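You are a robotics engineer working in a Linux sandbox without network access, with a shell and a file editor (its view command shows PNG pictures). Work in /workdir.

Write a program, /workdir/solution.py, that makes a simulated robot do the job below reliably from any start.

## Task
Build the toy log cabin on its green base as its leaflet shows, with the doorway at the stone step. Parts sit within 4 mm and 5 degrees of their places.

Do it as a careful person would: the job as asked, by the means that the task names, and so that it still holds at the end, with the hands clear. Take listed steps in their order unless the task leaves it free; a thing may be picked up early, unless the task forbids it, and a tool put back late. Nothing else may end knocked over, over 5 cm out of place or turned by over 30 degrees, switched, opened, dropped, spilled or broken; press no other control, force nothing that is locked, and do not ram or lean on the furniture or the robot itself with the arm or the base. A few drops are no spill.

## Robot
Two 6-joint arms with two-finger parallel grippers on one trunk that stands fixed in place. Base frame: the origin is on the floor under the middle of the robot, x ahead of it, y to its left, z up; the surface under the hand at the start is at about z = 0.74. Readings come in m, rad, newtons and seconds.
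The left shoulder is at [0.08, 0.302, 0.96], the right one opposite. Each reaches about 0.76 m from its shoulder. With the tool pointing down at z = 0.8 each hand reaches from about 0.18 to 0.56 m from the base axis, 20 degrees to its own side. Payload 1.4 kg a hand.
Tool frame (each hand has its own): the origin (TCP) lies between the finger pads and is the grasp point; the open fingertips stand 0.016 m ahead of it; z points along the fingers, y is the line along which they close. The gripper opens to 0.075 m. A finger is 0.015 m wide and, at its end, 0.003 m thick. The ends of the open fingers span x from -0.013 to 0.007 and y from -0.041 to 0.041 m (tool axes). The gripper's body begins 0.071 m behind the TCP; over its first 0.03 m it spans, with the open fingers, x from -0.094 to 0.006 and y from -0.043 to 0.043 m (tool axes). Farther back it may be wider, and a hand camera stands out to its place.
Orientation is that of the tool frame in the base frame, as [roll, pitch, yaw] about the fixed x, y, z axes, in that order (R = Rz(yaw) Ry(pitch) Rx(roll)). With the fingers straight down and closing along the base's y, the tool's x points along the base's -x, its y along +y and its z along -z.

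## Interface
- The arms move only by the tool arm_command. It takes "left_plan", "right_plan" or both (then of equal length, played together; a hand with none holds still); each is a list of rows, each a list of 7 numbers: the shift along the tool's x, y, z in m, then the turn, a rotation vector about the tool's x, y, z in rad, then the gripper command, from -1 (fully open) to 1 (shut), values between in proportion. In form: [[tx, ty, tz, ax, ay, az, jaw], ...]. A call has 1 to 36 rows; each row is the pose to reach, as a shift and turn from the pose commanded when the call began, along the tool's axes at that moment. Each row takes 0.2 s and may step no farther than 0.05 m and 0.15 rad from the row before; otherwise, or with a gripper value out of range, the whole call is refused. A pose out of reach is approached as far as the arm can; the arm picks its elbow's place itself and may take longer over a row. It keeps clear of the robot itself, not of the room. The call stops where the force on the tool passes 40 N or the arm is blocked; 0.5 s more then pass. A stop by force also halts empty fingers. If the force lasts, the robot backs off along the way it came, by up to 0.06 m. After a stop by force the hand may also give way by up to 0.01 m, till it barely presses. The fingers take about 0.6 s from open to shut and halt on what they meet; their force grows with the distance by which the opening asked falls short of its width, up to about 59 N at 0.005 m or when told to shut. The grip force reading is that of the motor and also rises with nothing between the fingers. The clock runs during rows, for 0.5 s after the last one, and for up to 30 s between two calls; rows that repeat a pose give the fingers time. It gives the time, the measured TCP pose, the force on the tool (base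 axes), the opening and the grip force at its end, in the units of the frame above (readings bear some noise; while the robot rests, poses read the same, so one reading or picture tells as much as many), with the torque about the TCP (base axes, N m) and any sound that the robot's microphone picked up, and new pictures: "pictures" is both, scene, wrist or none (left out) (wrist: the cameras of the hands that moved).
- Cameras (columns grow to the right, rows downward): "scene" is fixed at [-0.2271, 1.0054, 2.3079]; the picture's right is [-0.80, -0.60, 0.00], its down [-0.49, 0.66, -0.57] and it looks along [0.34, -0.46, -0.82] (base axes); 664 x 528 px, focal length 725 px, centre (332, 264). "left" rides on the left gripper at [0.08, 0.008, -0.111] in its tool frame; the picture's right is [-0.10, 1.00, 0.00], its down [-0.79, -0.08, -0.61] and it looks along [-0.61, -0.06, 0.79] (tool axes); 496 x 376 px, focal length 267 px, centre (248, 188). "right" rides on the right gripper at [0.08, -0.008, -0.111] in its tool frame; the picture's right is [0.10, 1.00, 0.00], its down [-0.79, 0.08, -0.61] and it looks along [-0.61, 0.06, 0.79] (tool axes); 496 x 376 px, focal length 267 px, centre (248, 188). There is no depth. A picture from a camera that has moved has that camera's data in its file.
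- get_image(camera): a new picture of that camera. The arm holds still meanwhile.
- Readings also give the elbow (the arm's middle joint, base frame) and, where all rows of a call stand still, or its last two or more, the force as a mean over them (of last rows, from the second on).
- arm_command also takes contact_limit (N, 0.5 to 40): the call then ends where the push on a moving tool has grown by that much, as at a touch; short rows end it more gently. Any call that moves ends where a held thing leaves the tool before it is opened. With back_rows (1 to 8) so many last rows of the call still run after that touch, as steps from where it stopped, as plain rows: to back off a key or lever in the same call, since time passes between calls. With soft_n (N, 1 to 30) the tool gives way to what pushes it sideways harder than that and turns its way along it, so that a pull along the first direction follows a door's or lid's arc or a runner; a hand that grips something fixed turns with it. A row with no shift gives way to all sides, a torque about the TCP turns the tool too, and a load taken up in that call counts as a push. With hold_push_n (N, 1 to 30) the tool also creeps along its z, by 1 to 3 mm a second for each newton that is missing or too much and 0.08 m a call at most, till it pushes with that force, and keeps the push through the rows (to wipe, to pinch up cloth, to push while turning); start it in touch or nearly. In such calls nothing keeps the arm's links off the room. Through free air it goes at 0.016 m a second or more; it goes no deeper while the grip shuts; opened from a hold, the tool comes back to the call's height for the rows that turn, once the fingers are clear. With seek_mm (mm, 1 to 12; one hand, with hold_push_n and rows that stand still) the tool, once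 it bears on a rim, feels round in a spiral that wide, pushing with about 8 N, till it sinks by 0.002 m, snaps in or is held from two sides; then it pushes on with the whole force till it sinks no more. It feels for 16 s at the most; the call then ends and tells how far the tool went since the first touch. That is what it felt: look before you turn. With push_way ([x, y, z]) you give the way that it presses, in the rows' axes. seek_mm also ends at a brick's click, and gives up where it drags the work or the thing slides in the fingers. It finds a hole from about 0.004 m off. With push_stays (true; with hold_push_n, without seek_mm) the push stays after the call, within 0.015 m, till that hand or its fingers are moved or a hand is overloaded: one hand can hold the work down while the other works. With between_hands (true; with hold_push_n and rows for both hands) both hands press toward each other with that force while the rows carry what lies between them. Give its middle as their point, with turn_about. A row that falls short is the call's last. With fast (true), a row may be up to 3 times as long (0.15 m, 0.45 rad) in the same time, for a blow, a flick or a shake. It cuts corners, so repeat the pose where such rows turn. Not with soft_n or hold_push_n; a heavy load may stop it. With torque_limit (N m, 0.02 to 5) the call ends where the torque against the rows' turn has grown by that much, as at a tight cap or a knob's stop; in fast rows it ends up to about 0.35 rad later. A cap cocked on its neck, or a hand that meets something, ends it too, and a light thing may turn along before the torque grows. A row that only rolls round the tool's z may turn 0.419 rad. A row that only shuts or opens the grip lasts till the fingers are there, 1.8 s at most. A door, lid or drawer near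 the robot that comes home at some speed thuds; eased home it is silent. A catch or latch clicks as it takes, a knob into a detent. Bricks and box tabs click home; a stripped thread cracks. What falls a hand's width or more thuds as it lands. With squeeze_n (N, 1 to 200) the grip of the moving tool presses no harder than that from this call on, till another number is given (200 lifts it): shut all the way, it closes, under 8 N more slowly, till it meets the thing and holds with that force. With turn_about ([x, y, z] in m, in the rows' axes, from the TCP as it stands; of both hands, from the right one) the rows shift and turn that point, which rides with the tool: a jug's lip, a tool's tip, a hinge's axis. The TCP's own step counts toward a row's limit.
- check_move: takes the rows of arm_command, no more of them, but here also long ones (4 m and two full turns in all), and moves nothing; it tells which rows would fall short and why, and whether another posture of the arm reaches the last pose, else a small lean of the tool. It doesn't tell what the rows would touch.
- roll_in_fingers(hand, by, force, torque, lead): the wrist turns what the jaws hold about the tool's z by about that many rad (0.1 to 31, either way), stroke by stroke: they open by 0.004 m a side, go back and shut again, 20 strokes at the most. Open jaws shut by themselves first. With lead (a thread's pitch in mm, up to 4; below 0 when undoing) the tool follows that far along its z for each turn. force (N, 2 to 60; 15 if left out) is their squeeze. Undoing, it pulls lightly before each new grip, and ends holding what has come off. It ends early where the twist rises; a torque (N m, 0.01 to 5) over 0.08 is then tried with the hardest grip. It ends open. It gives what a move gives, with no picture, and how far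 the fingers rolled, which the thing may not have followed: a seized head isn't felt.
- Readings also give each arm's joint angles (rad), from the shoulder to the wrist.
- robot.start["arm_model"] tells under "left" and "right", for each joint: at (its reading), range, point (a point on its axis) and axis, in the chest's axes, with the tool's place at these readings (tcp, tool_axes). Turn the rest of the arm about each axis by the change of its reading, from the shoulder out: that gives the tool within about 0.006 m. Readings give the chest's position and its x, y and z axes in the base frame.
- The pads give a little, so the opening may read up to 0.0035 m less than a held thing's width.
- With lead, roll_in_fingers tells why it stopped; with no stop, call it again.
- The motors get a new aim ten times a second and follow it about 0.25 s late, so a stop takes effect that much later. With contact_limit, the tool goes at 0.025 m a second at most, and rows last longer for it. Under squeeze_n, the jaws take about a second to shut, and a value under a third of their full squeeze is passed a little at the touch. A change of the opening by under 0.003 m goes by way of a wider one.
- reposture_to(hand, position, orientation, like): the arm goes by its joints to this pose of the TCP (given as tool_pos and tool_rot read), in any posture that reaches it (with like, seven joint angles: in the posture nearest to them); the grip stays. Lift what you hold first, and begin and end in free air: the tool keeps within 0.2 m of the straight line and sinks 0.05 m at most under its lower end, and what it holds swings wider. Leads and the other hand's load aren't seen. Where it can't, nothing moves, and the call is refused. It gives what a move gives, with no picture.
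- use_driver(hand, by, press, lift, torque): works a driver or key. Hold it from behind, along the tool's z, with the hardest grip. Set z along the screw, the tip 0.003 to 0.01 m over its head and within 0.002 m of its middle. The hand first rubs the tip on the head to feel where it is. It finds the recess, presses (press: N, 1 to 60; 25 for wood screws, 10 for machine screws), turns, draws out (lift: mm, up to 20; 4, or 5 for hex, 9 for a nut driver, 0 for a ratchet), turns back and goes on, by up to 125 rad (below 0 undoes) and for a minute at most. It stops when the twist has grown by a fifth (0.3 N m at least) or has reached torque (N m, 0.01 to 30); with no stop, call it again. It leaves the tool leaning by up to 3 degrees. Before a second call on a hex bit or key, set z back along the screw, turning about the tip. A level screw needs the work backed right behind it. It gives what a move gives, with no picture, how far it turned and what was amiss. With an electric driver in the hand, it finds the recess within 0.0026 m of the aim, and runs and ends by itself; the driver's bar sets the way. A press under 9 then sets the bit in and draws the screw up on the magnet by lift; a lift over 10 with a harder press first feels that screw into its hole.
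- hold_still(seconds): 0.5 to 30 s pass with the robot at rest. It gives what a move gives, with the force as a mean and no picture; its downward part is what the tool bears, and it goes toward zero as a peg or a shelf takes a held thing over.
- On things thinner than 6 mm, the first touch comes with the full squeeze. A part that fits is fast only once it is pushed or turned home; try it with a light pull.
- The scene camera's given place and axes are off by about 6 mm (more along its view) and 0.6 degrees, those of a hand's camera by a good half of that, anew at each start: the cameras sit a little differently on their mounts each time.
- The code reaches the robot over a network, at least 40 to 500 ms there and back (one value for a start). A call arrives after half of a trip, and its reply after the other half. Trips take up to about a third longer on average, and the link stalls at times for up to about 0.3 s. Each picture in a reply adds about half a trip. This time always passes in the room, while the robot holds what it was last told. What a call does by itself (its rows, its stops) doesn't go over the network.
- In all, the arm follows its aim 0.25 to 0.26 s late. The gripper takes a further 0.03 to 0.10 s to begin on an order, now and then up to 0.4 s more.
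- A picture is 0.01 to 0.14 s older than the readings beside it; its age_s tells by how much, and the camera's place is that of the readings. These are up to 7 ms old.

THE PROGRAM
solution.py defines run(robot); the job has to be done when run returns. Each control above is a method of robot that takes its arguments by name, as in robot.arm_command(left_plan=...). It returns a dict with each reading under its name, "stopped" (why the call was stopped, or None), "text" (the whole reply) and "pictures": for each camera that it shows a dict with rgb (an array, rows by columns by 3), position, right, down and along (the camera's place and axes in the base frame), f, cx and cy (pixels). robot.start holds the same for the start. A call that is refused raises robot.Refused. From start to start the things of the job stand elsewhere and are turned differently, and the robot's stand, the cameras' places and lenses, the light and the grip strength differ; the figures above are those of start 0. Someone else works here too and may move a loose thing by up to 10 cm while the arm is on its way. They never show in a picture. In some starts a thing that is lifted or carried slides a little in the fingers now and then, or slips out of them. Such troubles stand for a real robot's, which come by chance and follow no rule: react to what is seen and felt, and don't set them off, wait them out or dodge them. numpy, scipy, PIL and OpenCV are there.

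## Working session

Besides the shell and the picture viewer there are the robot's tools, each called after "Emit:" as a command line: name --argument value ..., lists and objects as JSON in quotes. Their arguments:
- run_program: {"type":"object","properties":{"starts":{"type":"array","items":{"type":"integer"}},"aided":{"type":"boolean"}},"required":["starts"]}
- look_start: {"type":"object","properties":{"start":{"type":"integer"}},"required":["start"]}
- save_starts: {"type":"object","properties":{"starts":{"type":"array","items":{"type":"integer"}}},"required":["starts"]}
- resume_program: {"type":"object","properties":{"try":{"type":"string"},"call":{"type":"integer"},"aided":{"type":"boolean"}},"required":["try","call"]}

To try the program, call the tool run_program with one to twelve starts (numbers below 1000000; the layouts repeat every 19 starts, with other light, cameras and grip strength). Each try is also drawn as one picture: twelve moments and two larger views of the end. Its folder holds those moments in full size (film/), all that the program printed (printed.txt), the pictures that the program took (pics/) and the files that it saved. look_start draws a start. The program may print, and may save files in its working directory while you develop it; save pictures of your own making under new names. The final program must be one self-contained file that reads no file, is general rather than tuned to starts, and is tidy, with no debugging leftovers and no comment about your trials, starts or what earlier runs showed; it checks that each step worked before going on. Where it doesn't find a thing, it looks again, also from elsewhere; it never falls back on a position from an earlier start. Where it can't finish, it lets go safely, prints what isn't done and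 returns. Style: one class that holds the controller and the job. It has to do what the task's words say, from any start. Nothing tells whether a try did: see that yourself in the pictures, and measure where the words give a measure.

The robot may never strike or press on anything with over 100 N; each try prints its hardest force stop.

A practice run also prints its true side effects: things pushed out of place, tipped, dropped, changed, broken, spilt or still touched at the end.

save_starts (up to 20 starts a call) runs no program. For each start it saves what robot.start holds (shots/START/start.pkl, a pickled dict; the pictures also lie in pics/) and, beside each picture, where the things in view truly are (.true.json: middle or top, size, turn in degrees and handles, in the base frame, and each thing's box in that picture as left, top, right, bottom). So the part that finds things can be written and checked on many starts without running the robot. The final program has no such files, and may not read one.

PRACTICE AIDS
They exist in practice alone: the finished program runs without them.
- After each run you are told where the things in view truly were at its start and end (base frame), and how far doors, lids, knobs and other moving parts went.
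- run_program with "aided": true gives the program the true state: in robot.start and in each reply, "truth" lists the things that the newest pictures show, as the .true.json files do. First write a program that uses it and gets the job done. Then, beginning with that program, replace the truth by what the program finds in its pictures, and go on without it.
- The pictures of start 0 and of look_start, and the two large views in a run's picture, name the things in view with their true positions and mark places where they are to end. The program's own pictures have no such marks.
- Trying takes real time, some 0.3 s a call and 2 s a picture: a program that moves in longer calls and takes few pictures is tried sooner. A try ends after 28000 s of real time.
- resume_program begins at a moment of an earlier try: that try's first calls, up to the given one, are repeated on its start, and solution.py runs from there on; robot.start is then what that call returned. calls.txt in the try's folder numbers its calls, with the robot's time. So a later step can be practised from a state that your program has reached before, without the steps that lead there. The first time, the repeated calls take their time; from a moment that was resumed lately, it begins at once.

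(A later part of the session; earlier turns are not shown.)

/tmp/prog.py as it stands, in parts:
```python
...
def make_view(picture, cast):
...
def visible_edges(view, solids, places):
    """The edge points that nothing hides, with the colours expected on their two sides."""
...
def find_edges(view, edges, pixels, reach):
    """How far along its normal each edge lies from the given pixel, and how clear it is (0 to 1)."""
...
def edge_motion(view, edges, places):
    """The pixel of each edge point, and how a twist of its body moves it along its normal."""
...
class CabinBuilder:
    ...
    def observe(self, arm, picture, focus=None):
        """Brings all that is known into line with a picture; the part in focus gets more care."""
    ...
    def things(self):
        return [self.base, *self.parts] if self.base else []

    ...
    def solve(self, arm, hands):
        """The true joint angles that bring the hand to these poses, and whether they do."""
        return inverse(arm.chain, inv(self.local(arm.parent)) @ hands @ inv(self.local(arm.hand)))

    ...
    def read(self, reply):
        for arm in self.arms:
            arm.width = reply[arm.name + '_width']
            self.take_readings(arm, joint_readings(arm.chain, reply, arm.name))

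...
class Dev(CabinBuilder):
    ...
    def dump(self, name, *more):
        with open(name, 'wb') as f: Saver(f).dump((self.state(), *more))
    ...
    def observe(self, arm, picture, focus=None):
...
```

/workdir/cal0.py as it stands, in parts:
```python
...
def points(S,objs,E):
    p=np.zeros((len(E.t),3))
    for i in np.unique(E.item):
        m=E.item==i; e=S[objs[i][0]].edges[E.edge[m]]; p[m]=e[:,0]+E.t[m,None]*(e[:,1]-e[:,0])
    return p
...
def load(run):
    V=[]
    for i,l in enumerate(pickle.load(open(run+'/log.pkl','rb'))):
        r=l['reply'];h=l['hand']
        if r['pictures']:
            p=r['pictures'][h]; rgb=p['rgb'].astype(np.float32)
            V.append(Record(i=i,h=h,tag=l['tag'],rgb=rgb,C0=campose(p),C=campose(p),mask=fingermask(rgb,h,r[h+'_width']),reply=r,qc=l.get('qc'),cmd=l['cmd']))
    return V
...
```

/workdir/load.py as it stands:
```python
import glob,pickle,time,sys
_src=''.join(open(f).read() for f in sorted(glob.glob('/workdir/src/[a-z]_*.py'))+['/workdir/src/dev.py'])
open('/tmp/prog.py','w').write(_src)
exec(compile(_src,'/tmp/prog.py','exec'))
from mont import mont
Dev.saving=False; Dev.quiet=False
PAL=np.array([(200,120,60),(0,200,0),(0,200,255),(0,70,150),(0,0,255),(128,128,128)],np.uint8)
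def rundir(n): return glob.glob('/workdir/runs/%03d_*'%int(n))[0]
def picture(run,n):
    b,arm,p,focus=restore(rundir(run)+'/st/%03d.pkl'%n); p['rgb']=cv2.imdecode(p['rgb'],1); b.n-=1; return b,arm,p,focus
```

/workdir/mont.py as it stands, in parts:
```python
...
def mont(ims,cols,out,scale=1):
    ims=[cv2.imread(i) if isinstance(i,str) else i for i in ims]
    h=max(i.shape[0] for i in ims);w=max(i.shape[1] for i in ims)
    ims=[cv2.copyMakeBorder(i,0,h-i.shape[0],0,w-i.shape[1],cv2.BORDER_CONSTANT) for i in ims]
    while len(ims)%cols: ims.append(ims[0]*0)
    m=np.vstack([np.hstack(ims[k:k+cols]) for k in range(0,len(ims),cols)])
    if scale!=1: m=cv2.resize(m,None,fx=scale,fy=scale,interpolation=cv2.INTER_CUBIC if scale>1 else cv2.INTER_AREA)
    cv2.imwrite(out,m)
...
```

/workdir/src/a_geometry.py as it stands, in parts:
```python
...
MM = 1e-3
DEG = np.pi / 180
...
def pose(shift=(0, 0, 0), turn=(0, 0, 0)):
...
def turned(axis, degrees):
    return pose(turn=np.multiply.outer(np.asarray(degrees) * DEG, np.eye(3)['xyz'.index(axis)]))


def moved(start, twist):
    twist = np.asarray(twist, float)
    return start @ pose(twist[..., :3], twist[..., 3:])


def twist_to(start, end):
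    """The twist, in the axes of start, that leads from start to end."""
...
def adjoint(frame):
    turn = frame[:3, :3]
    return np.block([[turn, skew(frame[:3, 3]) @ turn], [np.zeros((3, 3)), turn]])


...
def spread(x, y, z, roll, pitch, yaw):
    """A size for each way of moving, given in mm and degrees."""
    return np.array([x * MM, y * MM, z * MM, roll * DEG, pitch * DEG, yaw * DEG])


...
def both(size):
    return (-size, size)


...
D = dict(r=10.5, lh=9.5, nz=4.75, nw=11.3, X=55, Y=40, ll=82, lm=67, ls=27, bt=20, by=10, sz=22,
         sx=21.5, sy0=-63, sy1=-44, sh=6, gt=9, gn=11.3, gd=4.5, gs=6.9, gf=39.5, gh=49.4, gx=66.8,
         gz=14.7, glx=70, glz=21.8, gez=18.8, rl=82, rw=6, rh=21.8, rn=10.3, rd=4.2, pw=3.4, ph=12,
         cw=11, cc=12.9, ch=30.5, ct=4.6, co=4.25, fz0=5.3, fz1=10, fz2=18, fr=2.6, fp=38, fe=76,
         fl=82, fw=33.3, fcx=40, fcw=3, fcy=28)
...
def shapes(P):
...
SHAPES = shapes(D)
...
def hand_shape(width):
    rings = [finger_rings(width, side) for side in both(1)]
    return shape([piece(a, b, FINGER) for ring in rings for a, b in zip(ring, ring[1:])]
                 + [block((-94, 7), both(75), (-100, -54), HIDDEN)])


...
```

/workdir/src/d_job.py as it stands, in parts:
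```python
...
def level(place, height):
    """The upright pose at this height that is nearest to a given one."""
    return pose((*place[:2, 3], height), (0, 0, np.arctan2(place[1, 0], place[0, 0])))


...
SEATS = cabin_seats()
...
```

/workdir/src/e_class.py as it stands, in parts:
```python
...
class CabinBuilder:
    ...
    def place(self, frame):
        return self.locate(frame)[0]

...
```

View /workdir/runs/012_start3/film.png

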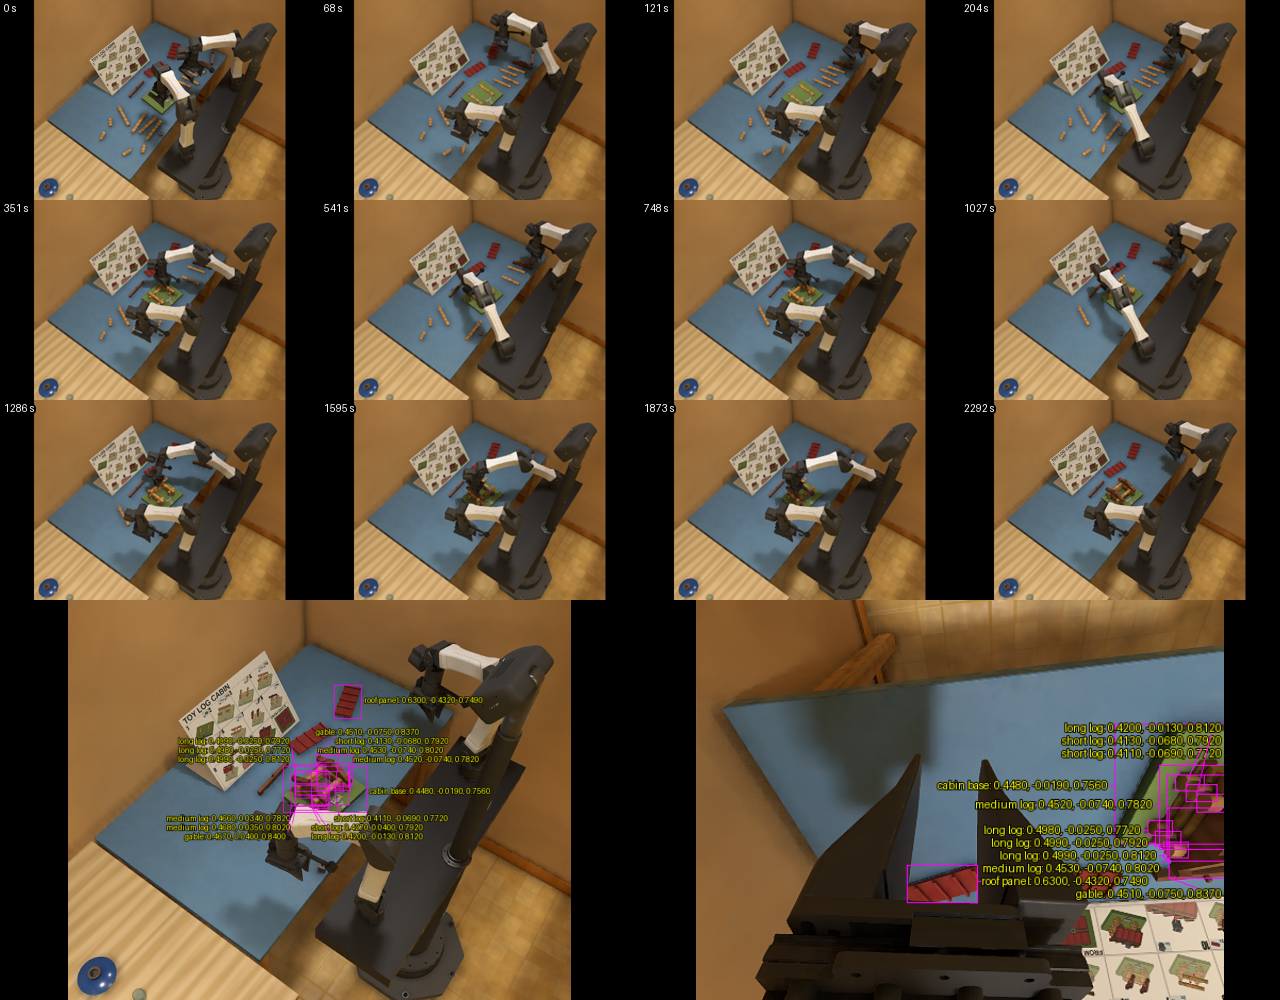

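```bash
cd /workdir && cat mont.py && python3 -c "
from mont import mont
mont(['runs/012_start3/st/%03d.jpg'%n for n in (68,88,89,90)],2,'v/a.png',0.8)"; awk '{c=substr($1,2)+0; if (c>=133 && c<=213) print}' runs/012_start3/log.txt | grep -E " seen " | cut -c1-150
```

```text
import sys,cv2,numpy as np
def mont(ims,cols,out,scale=1):
    ims=[cv2.imread(i) if isinstance(i,str) else i for i in ims]
    h=max(i.shape[0] for i in ims);w=max(i.shape[1] for i in ims)
    ims=[cv2.copyMakeBorder(i,0,h-i.shape[0],0,w-i.shape[1],cv2.BORDER_CONSTANT) for i in ims]
    while len(ims)%cols: ims.append(ims[0]*0)
    m=np.vstack([np.hstack(ims[k:k+cols]) for k in range(0,len(ims),cols)])
    if scale!=1: m=cv2.resize(m,None,fx=scale,fy=scale,interpolation=cv2.INTER_CUBIC if scale>1 else cv2.INTER_AREA)
    cv2.imwrite(out,m)
if __name__=='__main__': mont(sys.argv[4:],int(sys.argv[2]),sys.argv[1],float(sys.argv[3]))
c134 p65 seen left 0.4s [ 0.2 -0.2 -0.6  0.1  0.   0. ] held [ 0.4 -1.9 -0.3  0.  -0.1  0.3]
c135 p66 seen left 1.0s [ 1.4 -0.2  0.1  0.1  0.1  0.2] held [ 0.6 -1.8  0.1  0.1  0.2  0.3]
c139 p67 seen left 1.0s [-0.1  0.5  0.6 -0.1 -0.1  0. ] held [ 0.6 -1.8  0.2  0.1  0.2  0.3]
c142 p68 seen left 0.9s [ 0. -0. -0.  0. -0.  0.] held [ 0.6 -1.8  0.3  0.1  0.3  0.3]
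c143 p69 seen left 0.8s [-0.2  0.4  0.5 -0.1 -0.  -0. ] held [ 0.7 -1.8  0.4  0.1  0.2  0.3]
c147 p70 seen left 0.9s [ 0.6 -0.7 -0.9  0.2  0.1  0.1] held [ 0.7 -1.8  0.6  0.1  0.2  0.3]
c151 p71 seen left 0.7s [ 0.1  0.1  0.2 -0.   0.   0. ] held [ 0.7 -1.8  0.6  0.1  0.1  0.3]
c155 p72 seen left 1.0s [-0.3 -0.2 -0.   0.  -0.   0. ] held [ 0.7 -1.8  0.7  0.1  0.   0.2]
c156 p73 seen left 1.1s [-0.3  0.4  0.2 -0.1 -0.  -0.1] held [ 0.7 -1.8  0.8  0.2 -0.   0.2]
c159 p74 seen left 0.9s [ 1.  -0.5 -0.2  0.1  0.1  0.1] held [ 0.7 -1.8  0.9  0.1 -0.1  0.2]
c161 p75 seen left 0.9s [-0.4  0.2  0.2 -0.1 -0.   0. ] held [ 0.7 -1.8  1.   0.1 -0.2  0.2]
c165 p76 seen left 1.2s [-0.2 -0.   0.3 -0.   0.  -0. ] held [ 0.7 -1.8  1.1  0.2 -0.3  0.2]
c166 p77 seen left 1.0s [-0.5  0.4  0.3 -0.1 -0.  -0. ] held [ 0.7 -1.7  1.2  0.2 -0.4  0.2]
c171 p78 seen left 1.0s [ 0.2 -0.6 -0.4  0.1  0.1  0. ] held [ 0.8 -1.7  1.3  0.1 -0.5  0.2]
c175 p79 seen left 1.0s [ 0.4  0.2  0.2 -0.   0.1  0.1] held [ 0.8 -1.7  1.4  0.1 -0.5  0.2]
c179 p80 seen left 1.1s [-0.1  0.1  0.2 -0.   0.  -0. ] held [ 0.8 -1.7  1.4  0.2 -0.7  0.2]
c180 p81 seen left 0.9s [-0.5  0.6  1.1 -0.1 -0.1  0. ] held [ 0.8 -1.8  1.5  0.2 -0.8  0.2]
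c184 p82 seen left 1.1s [ 0.1 -0.2 -0.6  0.   0.1  0.1] held [ 0.8 -1.8  1.6  0.2 -0.9  0.2]
c191 p83 seen left 1.0s [ 0.4  0.   0.  -0.   0.  -0. ] held [ 0.8 -1.7  1.7  0.2 -1.   0.2]
c195 p84 seen left 1.0s [-0.  -0.5 -0.4  0.1  0.   0. ] held [ 0.8 -1.8  1.7  0.3 -1.1  0.2]
c196 p85 seen left 0.8s [-0.5  0.5  0.4 -0.1 -0.1 -0. ] held [ 0.8 -1.8  1.8  0.3 -1.2  0.2]
c200 p86 seen left 1.1s [-0.7 -0.9 -0.5  0.2 -0.1 -0.1] held [ 0.8 -1.8  1.9  0.3 -1.3  0.2]
c206 p87 seen left 0.8s [ 0.6  0.7  0.8 -0.1  0.1  0.1] held [ 0.8 -1.8  2.   0.3 -1.3  0.1]
c210 p88 seen left 0.8s [ 0.4 -0.  -0.3  0.   0.   0.1] held [ 0.9 -1.8  2.   0.3 -1.5  0.1]
c211 p89 seen left 1.0s [-0.3  0.4  0.5 -0.1 -0.  -0. ] held [ 0.9 -1.8  2.1  0.4 -1.6  0.1]
c213 p90 seen left 1.1s [ 0.5  0.3  0.1 -0.   0.1  0.1]
```

View /workdir/v/a.png

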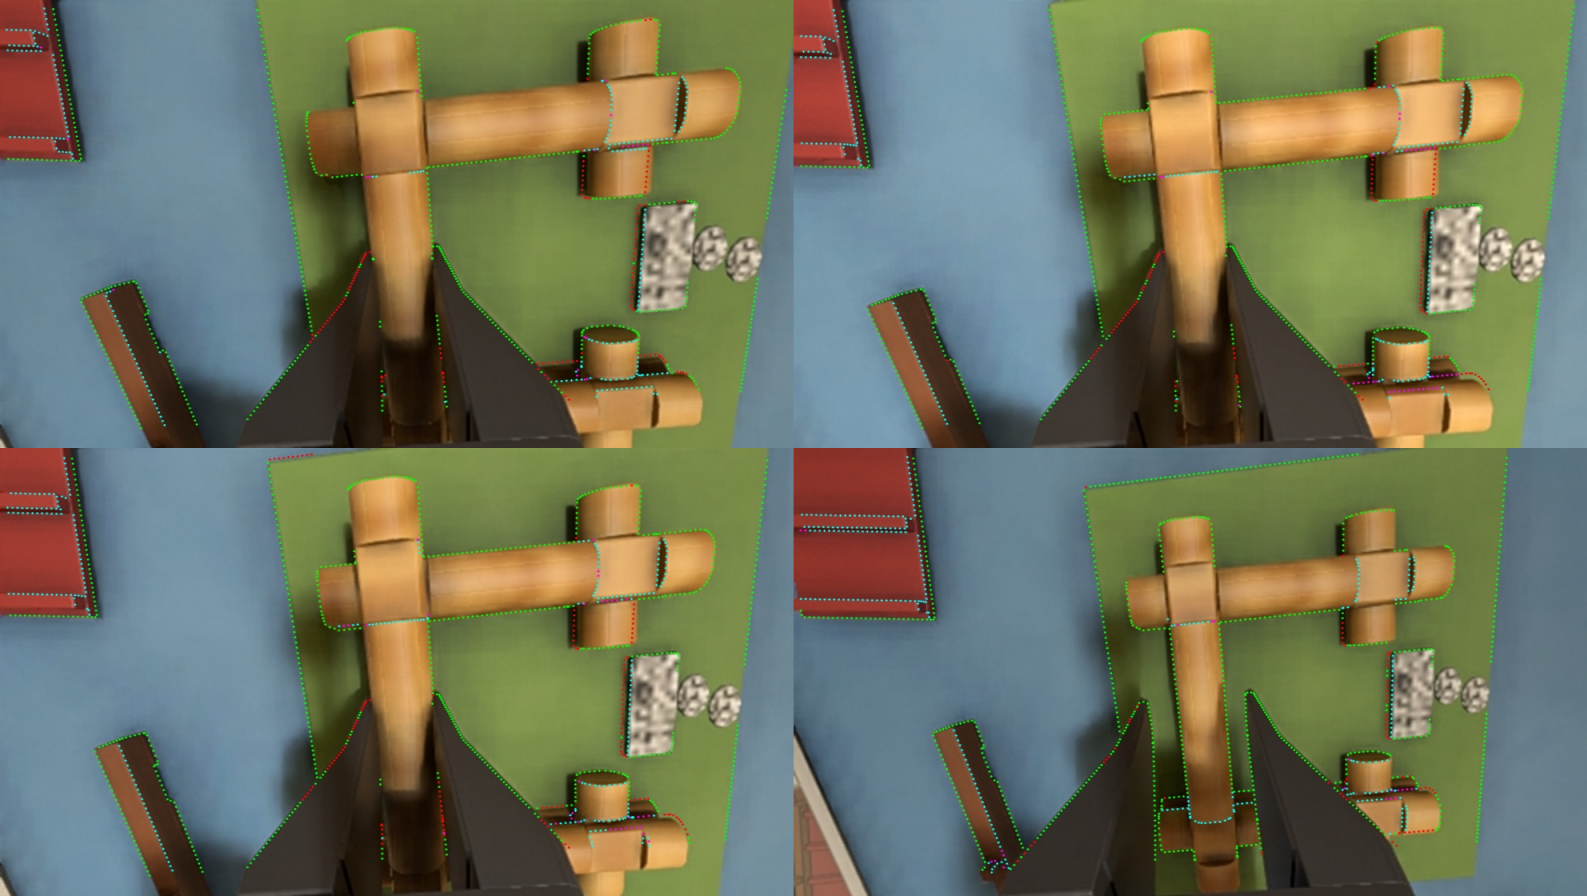

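```bash
cd /workdir && python3 -c "
from mont import mont
mont(['runs/012_start5/st/%03d.jpg'%n for n in (103,108,117,132,147,149)],2,'v/a.png',0.8)
mont(['runs/012_start5/st/%03d.jpg'%n for n in (143,146,159,160,161,172)],2,'v/b.png',0.8)"
```

```text
(no output)
```

View /workdir/v/a.png

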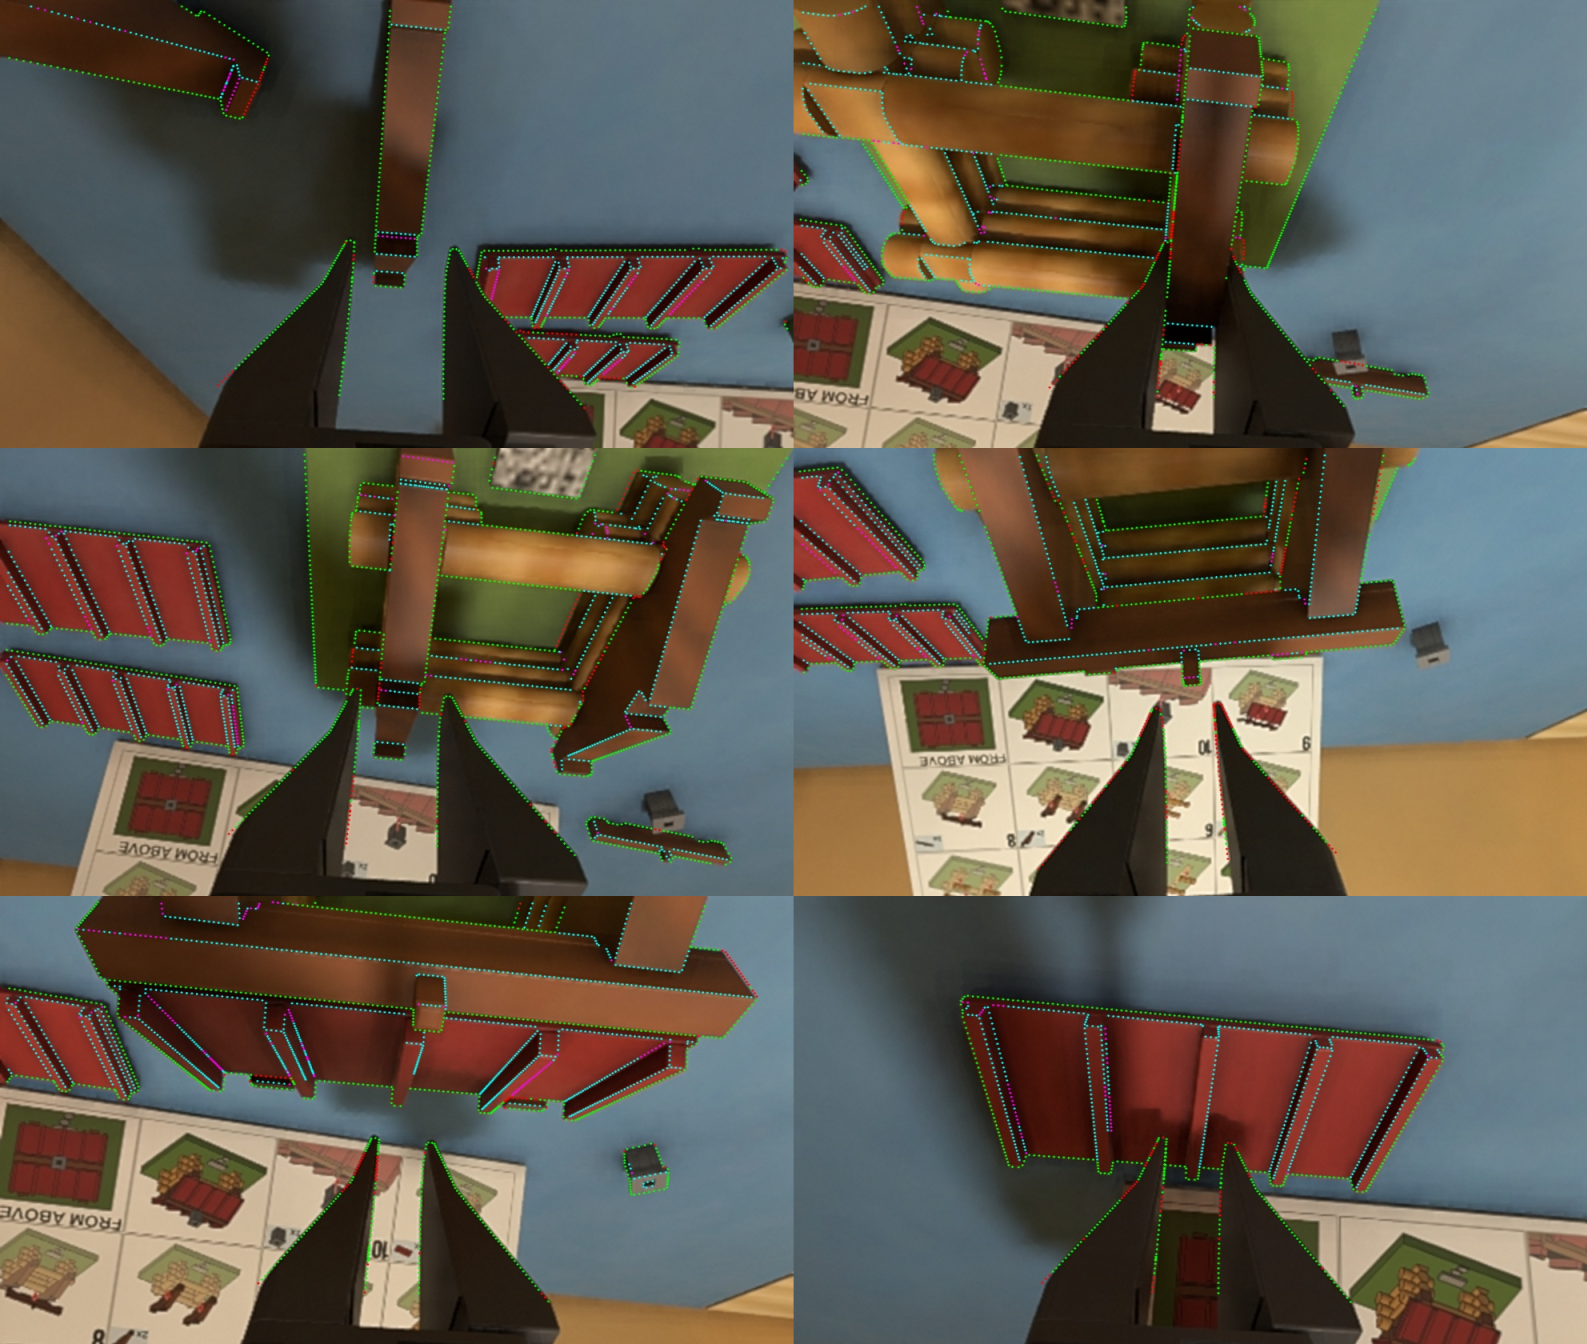

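View /workdir/v/b.png

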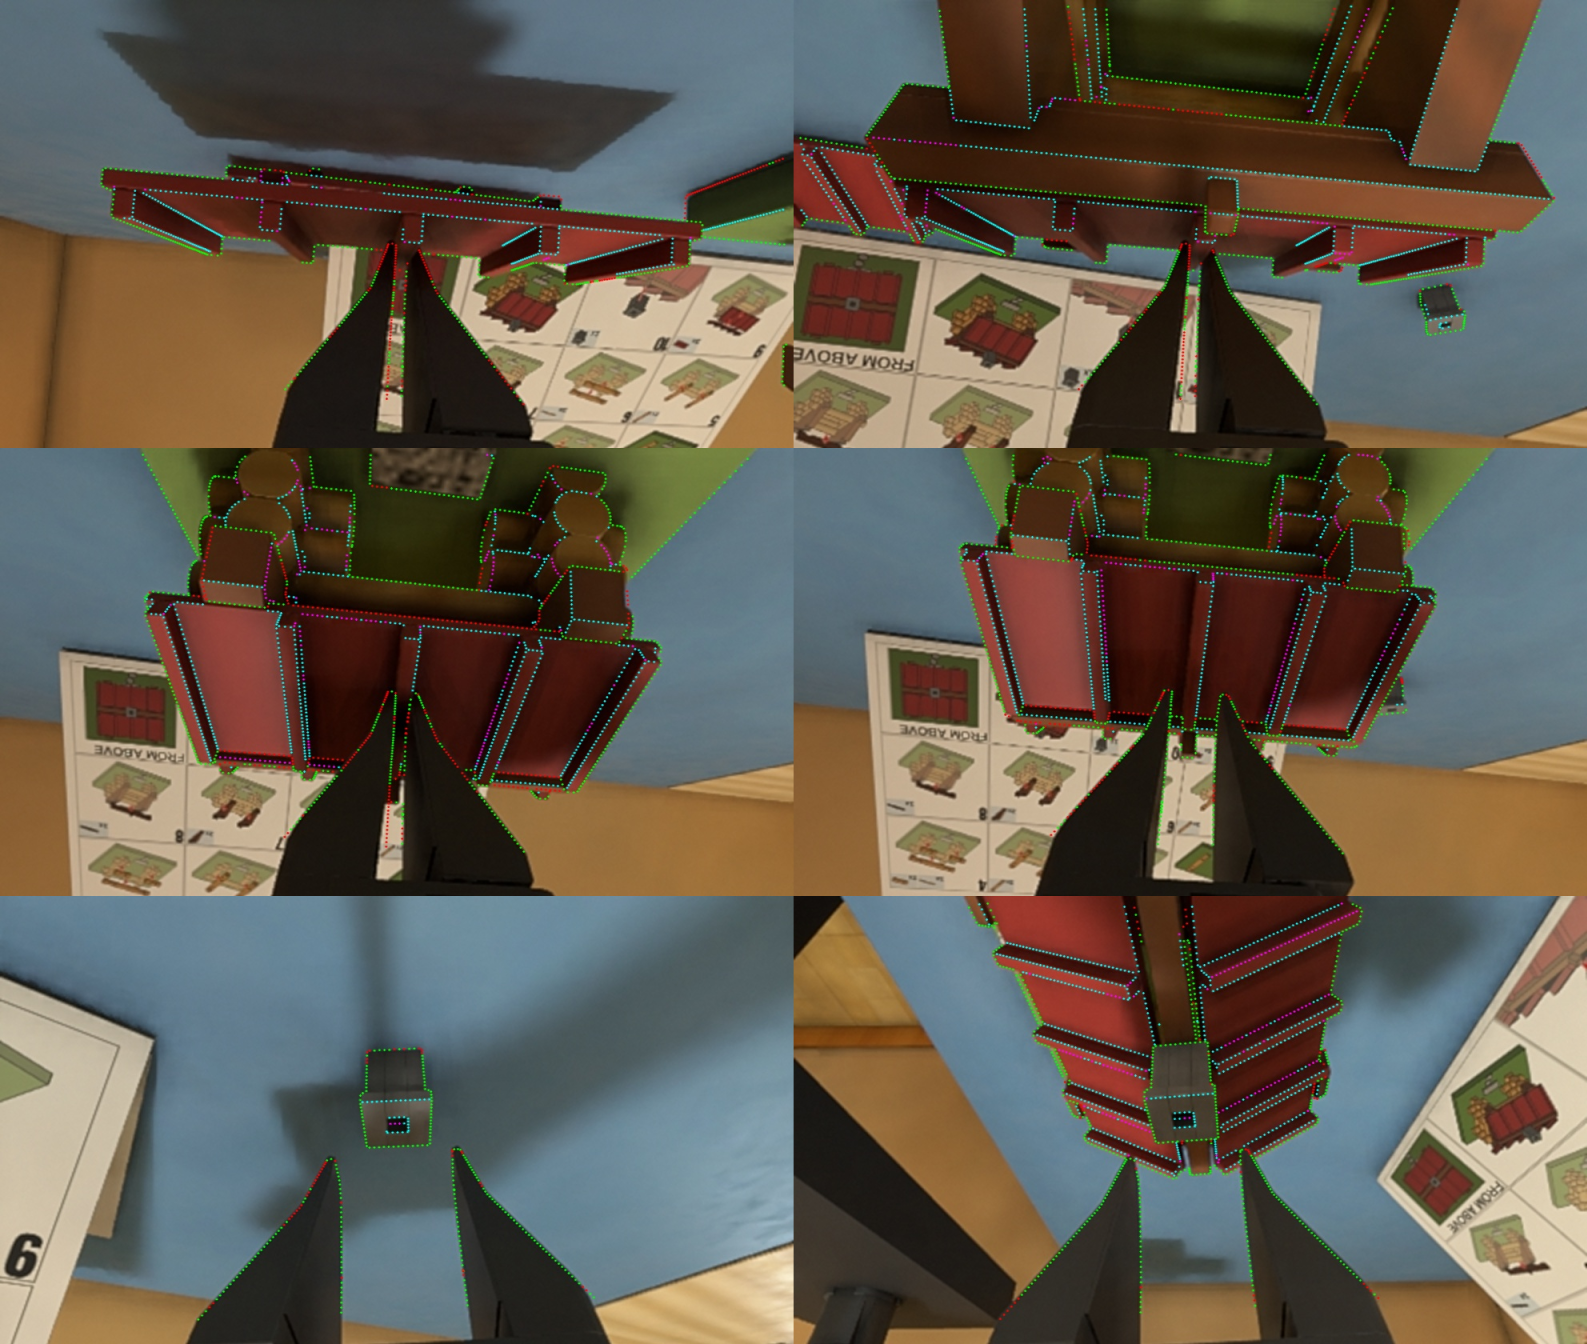

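```bash
cd /workdir && cat > z1.py <<'EOF'
from load import *
def crop(run,n,box,k,gamma=0.6):
    b,arm,p,f=picture(run,n); x0,y0,x1,y1=box
    im=(255*(p['rgb'][y0:y1,x0:x1,::-1]/255.)**gamma).astype(np.uint8)
    return cv2.resize(im,None,fx=k,fy=k,interpolation=cv2.INTER_CUBIC)
if __name__=='__main__':
    import load
    load.rundir=rundir
    mont([crop(R,143,(50,85,450,185),4) for R in ('012_start5',)]+[crop('012_start5',117,(300,0,496,215),2),],1,'v/a.png')
EOF
python3 - <<'EOF'
s=open('/workdir/load.py').read()
s=s.replace("def rundir(n): return glob.glob('/workdir/runs/%03d_*'%int(n))[0]","def rundir(n): return '/workdir/runs/'+n if '_' in str(n) else glob.glob('/workdir/runs/%03d_*'%int(n))[0]")
s+='''def crop(run,n,box,k,gamma=0.6):
    b,arm,p,f=picture(run,n); x0,y0,x1,y1=box
    im=(255*(p['rgb'][y0:y1,x0:x1,::-1]/255.)**gamma).astype(np.uint8)
    return cv2.resize(im,None,fx=k,fy=k,interpolation=cv2.INTER_CUBIC)
'''
open('/workdir/load.py','w').write(s)
EOF
python3 -c "
from load import *
R='012_start5'
a=crop(R,143,(50,85,450,185),4); b=np.hstack([crop(R,117,(320,10,496,210),4),crop(R,159,(80,0,304,200),4)])
cv2.imwrite('v/a.png',np.vstack([a,b]))"
```

```text
(no output)
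```

View /workdir/v/a.png

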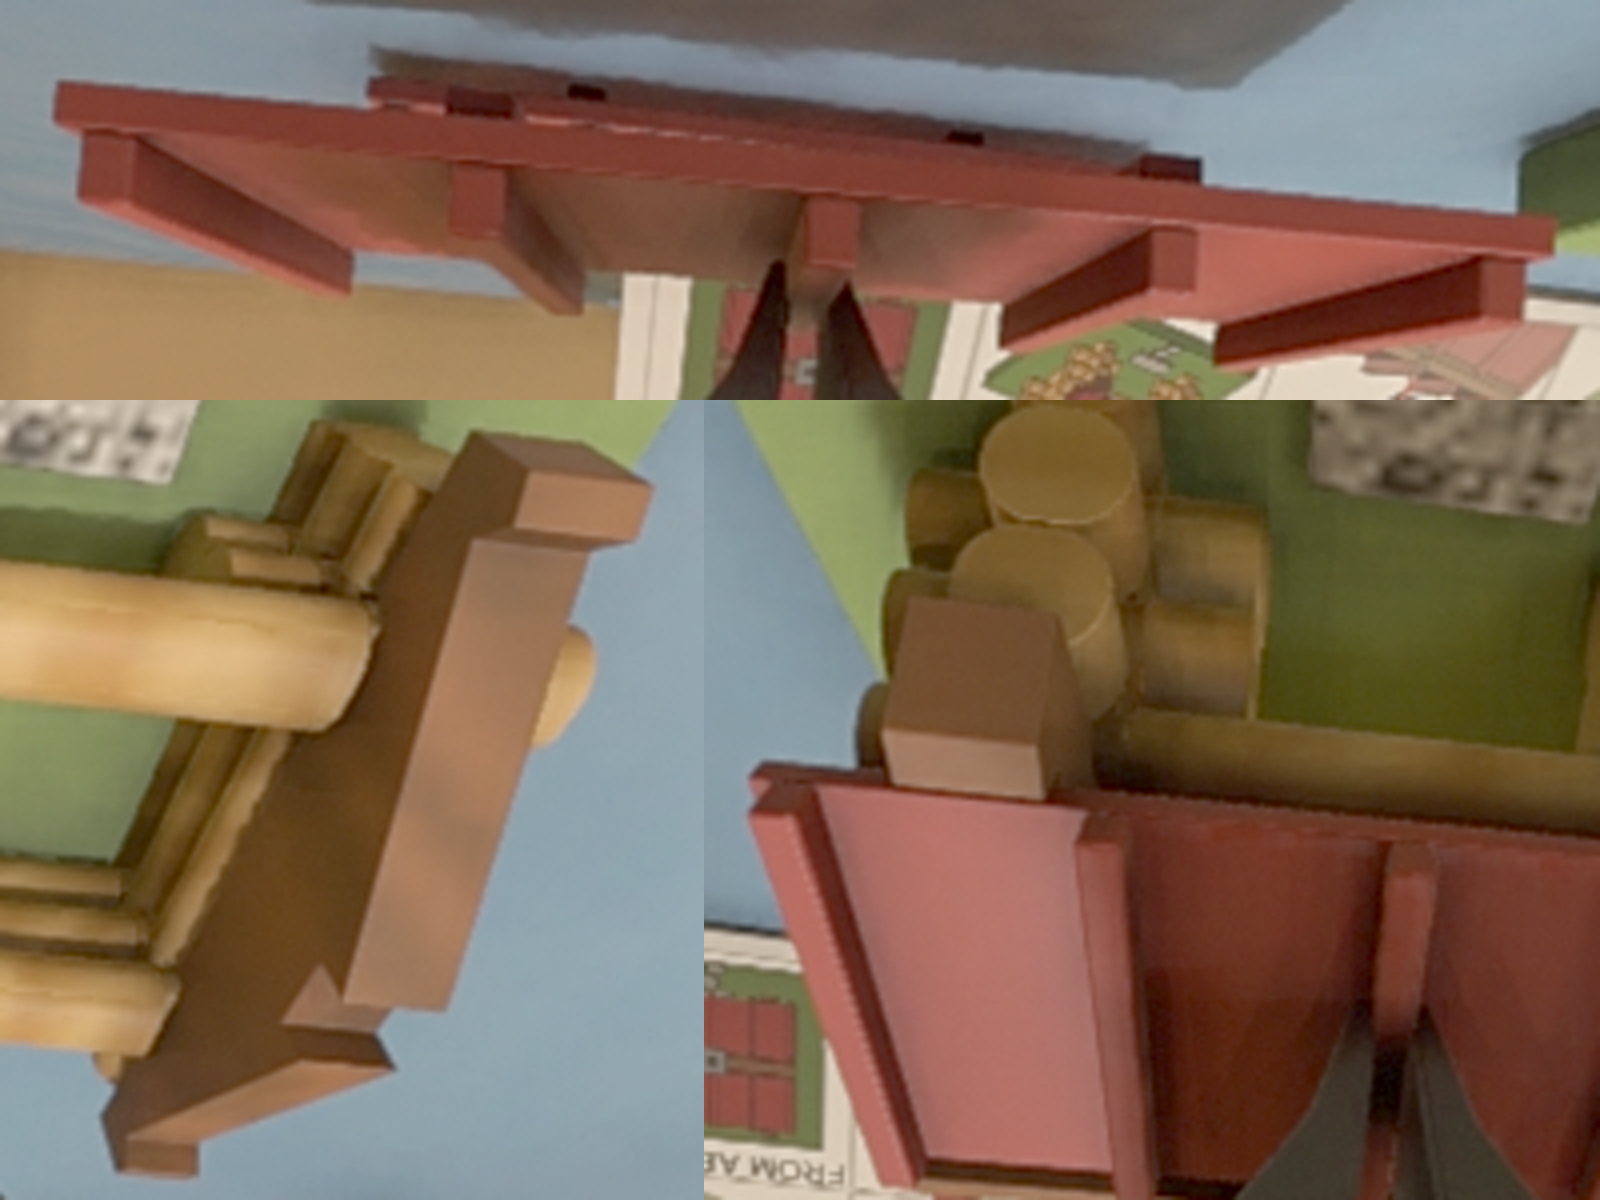

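```bash
cd /workdir && cat > cal4.py <<'EOF'
"""collect per-picture poses from dev runs"""
from load import *
Dev.quiet=True
out=[]
for R in sys.argv[2:]:
    last=None
    for f in sorted(glob.glob(rundir(R)+'/st/[0-9]*.pkl')):
        n=int(f[-7:-4]); b,arm,p,focus=picture(R,n)
        if b.base is None: continue
        cam=b.place(arm.camera)
        key=(arm.name,arm.held is None)
        if last is not None and last[0]==key and norm(twist_to(last[1],cam)[:3])<0.02: continue
        last=(key,cam)
        b.observe(arm,p,None)
        cam=b.place(arm.camera); B=b.place(b.base)
        bodies=[]
        for t in b.things():
            mode='base' if t is b.base else 'held' if t is arm.held else 'loose' if t.parent is None else 'seat' if t.seat else None
            if mode is None: continue
            turn=inv(t.seat.place)@t.due if mode=='seat' else None
            bodies.append(dict(kind=t.kind,mode=mode,place=inv(B)@b.place(t),seat=SEATS.index(t.seat) if mode=='seat' else None,turn=turn,support=t.support))
        out.append(dict(run=R,n=n,cam=inv(B)@cam,hand=inv(cam)@b.place(arm.hand),width=arm.width,cast=arm.cast,bodies=bodies))
pickle.dump(out,open(sys.argv[1],'wb')); print(len(out))
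EOF
(python3 cal4.py c5.pkl 012_start5 & python3 cal4.py c3.pkl 012_start3; wait); python3 - <<'EOF'
import json,glob
t=json.load(open(glob.glob('/workdir/shots/5/pics/*scene.true.json')[0]))
t=t if isinstance(t,list) else list(t.values())[0]
seen=set()
for s in range(19):
  for f in glob.glob('/workdir/shots/%d/pics/*.true.json'%s):
    t=json.load(open(f)); t=t if isinstance(t,list) else list(t.values())[0]
    for x in t:
        k=(x.get('name'),tuple(x.get('size',())))
        if k not in seen: seen.add(k); print(x)
EOF
```

```text
103
102Traceback (most recent call last):
  File "<stdin>", line 8, in <module>
TypeError: 'float' object is not iterable
```

```bash
cd /workdir && python3 - <<'EOF'
import json,glob
seen=set()
for s in range(19):
  for f in glob.glob('/workdir/shots/%d/pics/*.true.json'%s):
    t=json.load(open(f))
    if not seen: print(str(t)[:500])
    t=t if isinstance(t,list) else [v for v in t.values() if isinstance(v,list) and v and isinstance(v[0],dict)]
    if t and isinstance(t[0],list): t=t[0]
    for x in t:
        k=(x.get('name'),str(x.get('size',())))
        if k not in seen: seen.add(k); print(k, x.get('middle',[0,0,0])[2])
EOF
```

```text
{'time_s': 0.0, 'things': [{'name': 'cabin base', 'centre': [0.345, 0.111, 0.756], 'size': [0.22, 0.19, 0.032], 'yaw': 86.0, 'tilt': 0, 'foot_top_z': [0.74, 0.772], 'box': [307, 236, 394, 321]}, {'name': 'short log', 'centre': [0.348, 0.514, 0.75], 'size': [0.054, 0.021, 0.019], 'yaw': -112.0, 'tilt': 0, 'foot_top_z': [0.74, 0.759], 'box': [240, 376, 265, 395]}, {'name': 'short log', 'centre': [0.283, 0.512, 0.75], 'size': [0.054, 0.021, 0.019], 'yaw': -173.0, 'tilt': 0, 'foot_top_z': [0.74, 0.7
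('cabin base', '[0.22, 0.19, 0.032]') 0
('short log', '[0.054, 0.021, 0.019]') 0
('long log', '[0.164, 0.021, 0.019]') 0
('medium log', '[0.134, 0.021, 0.019]') 0
('gable', '[0.018, 0.152, 0.05]') 0
('roof panel', '[0.164, 0.067, 0.019]') 0
```

```bash
cd /workdir && cat > cal5.py <<'EOF'
from load import *
import multiprocessing as mp
data=sum((pickle.load(open(f,'rb')) for f in sys.argv[1:]),[])
P=dict(D); P.update(nz=5.0,sz=22.3,sink=0.1,ry=0.0,rz=0.0,gdz=0.,rdz=0.,cdz=0.)
try: P.update(pickle.load(open('P.pkl','rb')))
except Exception: pass
P0=dict(P)
FIX=('X','Y','ll','lm','ls','rl','fl','by')
names=[k for k in P if k not in FIX]
sig={k:1.0 for k in names}; sig.update(sink=0.1,gdz=0.2,rdz=0.2,cdz=0.2,ry=0.5,rz=0.3,fcy=3,fcx=2)
def seats(P):
    z=lambda k:P['sz']+k*(2*P['nz']-P['sink'])
    out=[]
    for k in (1,3):
        out+=[pose((0,40*MM,z(k)*MM))]+[pose((x*MM,-40*MM,z(k)*MM)) for x in both(55)]+[pose((x*MM,0,z(k+1)*MM))@turned('z',90) for x in both(55)]
    out+=[pose((0,y*MM,z(5)*MM)) for y in (40,-40)]
    g=z(5)+P['nz']-P['gd']+P['gdz']
    out+=[pose((x*MM,0,g*MM))@turned('z',90) for x in both(55)]
    r=g+P['gf']-P['rd']+P['rdz']; out+=[pose((0,0,r*MM))]
    sl=np.arctan2(P['gh']-P['gz'],P['gx']-P['gs'])
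    for s in (1,-1):
        out+=[pose((0,s*P['gx']*MM,(g+P['gz'])*MM))@turned('x',-s*sl/DEG)@pose((0,-s*(P['fw']+P['ry'])*MM,(P['rz']-P['fz0'])*MM))]
    return out+[pose((0,0,(r+P['rh']+P['cdz'])*MM))]
def nominal(b,P,S,T):
    if b['mode']=='seat': return T[b['seat']]@b['turn']
    if b['mode']=='loose': return level(b['place'],-S[b['kind']].low[2])
    if b['mode']=='base': return np.eye(4)
    return b['place']
PRI={'seat':spread(1.2,1.2,.12,.4,.15,1.2),'loose':spread(9,9,.1,.4,.1,9),'base':spread(.001,.001,.001,.001,.001,.001),'held':spread(3,3,3,3,3,3)}
def work(d):
    p=picture(d['run'],d['n'])[2]; view=make_view(p,d['cast'])
    bs=d['bodies']; n=len(bs)
    nom=np.array([nominal(b,P,S,T) for b in bs])
    dn=np.array([[twist_to(nom[i],nominal(b,Pk,Sk,Tk))/0.1 for Pk,Sk,Tk in PERT] for i,b in enumerate(bs)])  # n,K,6
    pri=np.array([PRI[b['mode']] if not(b['mode']=='seat' and b['kind']=='roof panel') else spread(3,.5,.15,.3,.2,.3) for b in bs])
    x=np.array([twist_to(nom[i],b['place']) for i,b in enumerate(bs)]); x=np.clip(x,-3*pri,3*pri); cam=d['cam']
    solids=[hand_shape(round(d['width'],4))]+[S[b['kind']] for b in bs]
    for reach in (3,2,2):
        places=np.concatenate([d['hand'][None],inv(cam)@moved(nom,x)])
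        e=visible_edges(view,solids,places); pix,sl=edge_motion(view,e,places); off,clear=find_edges(view,e,pix,reach)
        A=np.zeros((len(off),6+7*n)); 
        for i in range(n):
            m=e.body==i+1
            A[m,:6]=-sl[m]@adjoint(inv(places[i+1])); A[m,6+7*i:12+7*i]=sl[m]; A[m,12+7*i]=e.outward[m]
        W=np.diag(np.r_[spread(5,5,5,2,2,2),np.c_[pri,np.full(n,0.2)].ravel()]**-2); x0=np.r_[np.zeros(6),np.c_[x,np.zeros(n)].ravel()]
        r=off
        for _ in range(3):
            w=clear*(e.body>0)/(1+(2*r/reach)**2)**2; w=w/(1+np.bincount(e.body,w)[e.body]/200)/0.5**2
            H=A.T@(A*w[:,None])+W; g=A.T@(w*off)-W@x0; s=np.linalg.solve(H,g); r=off-A@s
        cam=moved(cam,s[:6]); x=x+s[6:].reshape(n,7)[:,:6]
    J=np.zeros((len(off),len(names)))
    for i,b in enumerate(bs):
        m=np.flatnonzero(e.body==i+1)
        if not len(m): continue
        E=S[b['kind']].edges; a,v=E[:,0],E[:,1]-E[:,0]; q=e.points[m]
        t=np.clip(((q[:,None]-a)*v).sum(-1)/(v*v).sum(-1),0,1); k=norm(q[:,None]-a-t[...,None]*v,axis=-1).argmin(1); t=t[np.arange(len(m)),k][:,None]
        for j,(Pk,Sk,Tk) in enumerate(PERT):
            dE=(Sk[b['kind']].edges[k,:2]-E[k,:2])/0.1
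            J[m,j]=((dE[:,0]*(1-t)+dE[:,1]*t)*sl[m,:3]).sum(1)+sl[m]@dn[i,j]
    B=A.T@(J*w[:,None]); Hs=J.T@(J*w[:,None])-B.T@np.linalg.solve(H,B); gs=J.T@(w*off)-B.T@np.linalg.solve(H,g)
    fat={}
    for i,b in enumerate(bs):
        if (e.body==i+1).sum()>80: fat.setdefault(b['kind'],[]).append(s[12+7*i])
    return Hs,gs,(w*r*r).sum(),w.sum(),cam,moved(nom,x),fat,[(b['seat'],xi) for b,xi in zip(bs,x) if b['mode']=='seat']
for it in range(3):
    S,T=shapes(P),seats(P); PERT=[]
    for k in names:
        Pk=dict(P); Pk[k]+=0.1; PERT.append((Pk,shapes(Pk),seats(Pk)))
    with mp.Pool(2) as pool: res=pool.map(work,data)
    H=sum(r[0] for r in res)/4+np.diag([sig[k]**-2 for k in names]); g=sum(r[1] for r in res)/4-np.array([(P[k]-P0[k])/sig[k]**2 for k in names])
    s=np.linalg.solve(H,g); sd=np.sqrt(np.diag(inv(H)))
    for d,r in zip(data,res):
        d['cam']=r[4]
        for b,pl in zip(d['bodies'],r[5]): b['place']=pl
    for k,v in zip(names,s): P[k]+=v
    print('rms',np.sqrt(sum(r[2] for r in res)/sum(r[3] for r in res)).round(3),'w',round(sum(r[3] for r in res)))
print(' '.join('%s=%.2f(%.2f;%s)'%(k,P[k],e,D.get(k,'')) for k,e in zip(names,sd)))
print({k:np.round(np.mean(sum((r[6].get(k,[]) for r in res),[])),2) for k in SHAPES if k!='leaflet'})
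print([(t[:3,3]*1000).round(2).tolist() for t in seats(P)], np.arcsin(seats(P)[-2][2,1])/DEG)
pickle.dump(P,open('P_new.pkl','wb'))
EOF
time python3 cal5.py c5.pkl c3.pkl
```

```text
rms 0.302 w 293256
rms 0.287 w 298137
rms 0.283 w 299489
r=10.42(0.01;10.5) lh=9.48(0.02;9.5) nz=4.73(0.02;4.75) nw=11.23(0.01;11.3) bt=18.40(0.08;20) sz=19.77(0.09;22) sx=21.44(0.03;21.5) sy0=-63.64(0.04;-63) sy1=-44.36(0.04;-44) sh=5.81(0.07;6) gt=8.91(0.02;9) gn=11.33(0.13;11.3) gd=3.93(0.12;4.5) gs=6.76(0.05;6.9) gf=39.10(0.14;39.5) gh=49.28(0.12;49.4) gx=66.18(0.05;66.8) gz=15.04(0.10;14.7) glx=70.05(0.06;70) glz=21.71(0.11;21.8) gez=18.48(0.11;18.8) rw=5.98(0.04;6) rh=21.36(0.09;21.8) rn=10.46(0.13;10.3) rd=3.74(0.11;4.2) pw=3.23(0.05;3.4) ph=11.73(0.12;12) cw=10.90(0.06;11) cc=13.07(0.05;12.9) ch=30.04(0.16;30.5) ct=4.35(0.13;4.6) co=4.16(0.05;4.25) fz0=4.46(0.17;5.3) fz1=9.28(0.16;10) fz2=16.60(0.16;18) fr=2.74(0.02;2.6) fp=38.00(0.03;38) fe=76.00(0.05;76) fw=33.20(0.05;33.3) fcx=39.74(0.29;40) fcw=3.49(0.27;3) fcy=27.61(0.43;28) sink=-0.45(0.04;) ry=0.53(0.31;) rz=0.31(0.20;) gdz=-0.08(0.16;) rdz=-0.18(0.17;) cdz=0.03(0.20;)
{'long log': np.float64(0.05), 'medium log': np.float64(0.14), 'short log': np.float64(0.08), 'base': np.float64(-0.25), 'gable': np.float64(-0.03), 'ridge beam': np.float64(-0.06), 'chimney': np.float64(-0.05), 'roof panel': np.float64(-0.02)}
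[[0.0, 40.0, 29.68], [-55.0, -40.0, 29.68], [55.0, -40.0, 29.68], [-55.0, 0.0, 39.58], [55.0, 0.0, 39.58], [0.0, 40.0, 49.49], [-55.0, -40.0, 49.49], [55.0, -40.0, 49.49], [-55.0, 0.0, 59.4], [55.0, 0.0, 59.4], [0.0, 40.0, 69.3], [0.0, -40.0, 69.3], [-55.0, 0.0, 70.03], [55.0, 0.0, 70.03], [0.0, 0.0, 105.21], [0.0, 34.89, 98.31], [0.0, -34.89, 98.31], [0.0, 0.0, 126.59]] 29.951850896814147
real	5m59.518s
user	11m22.554s
sys	0m3.960s
```

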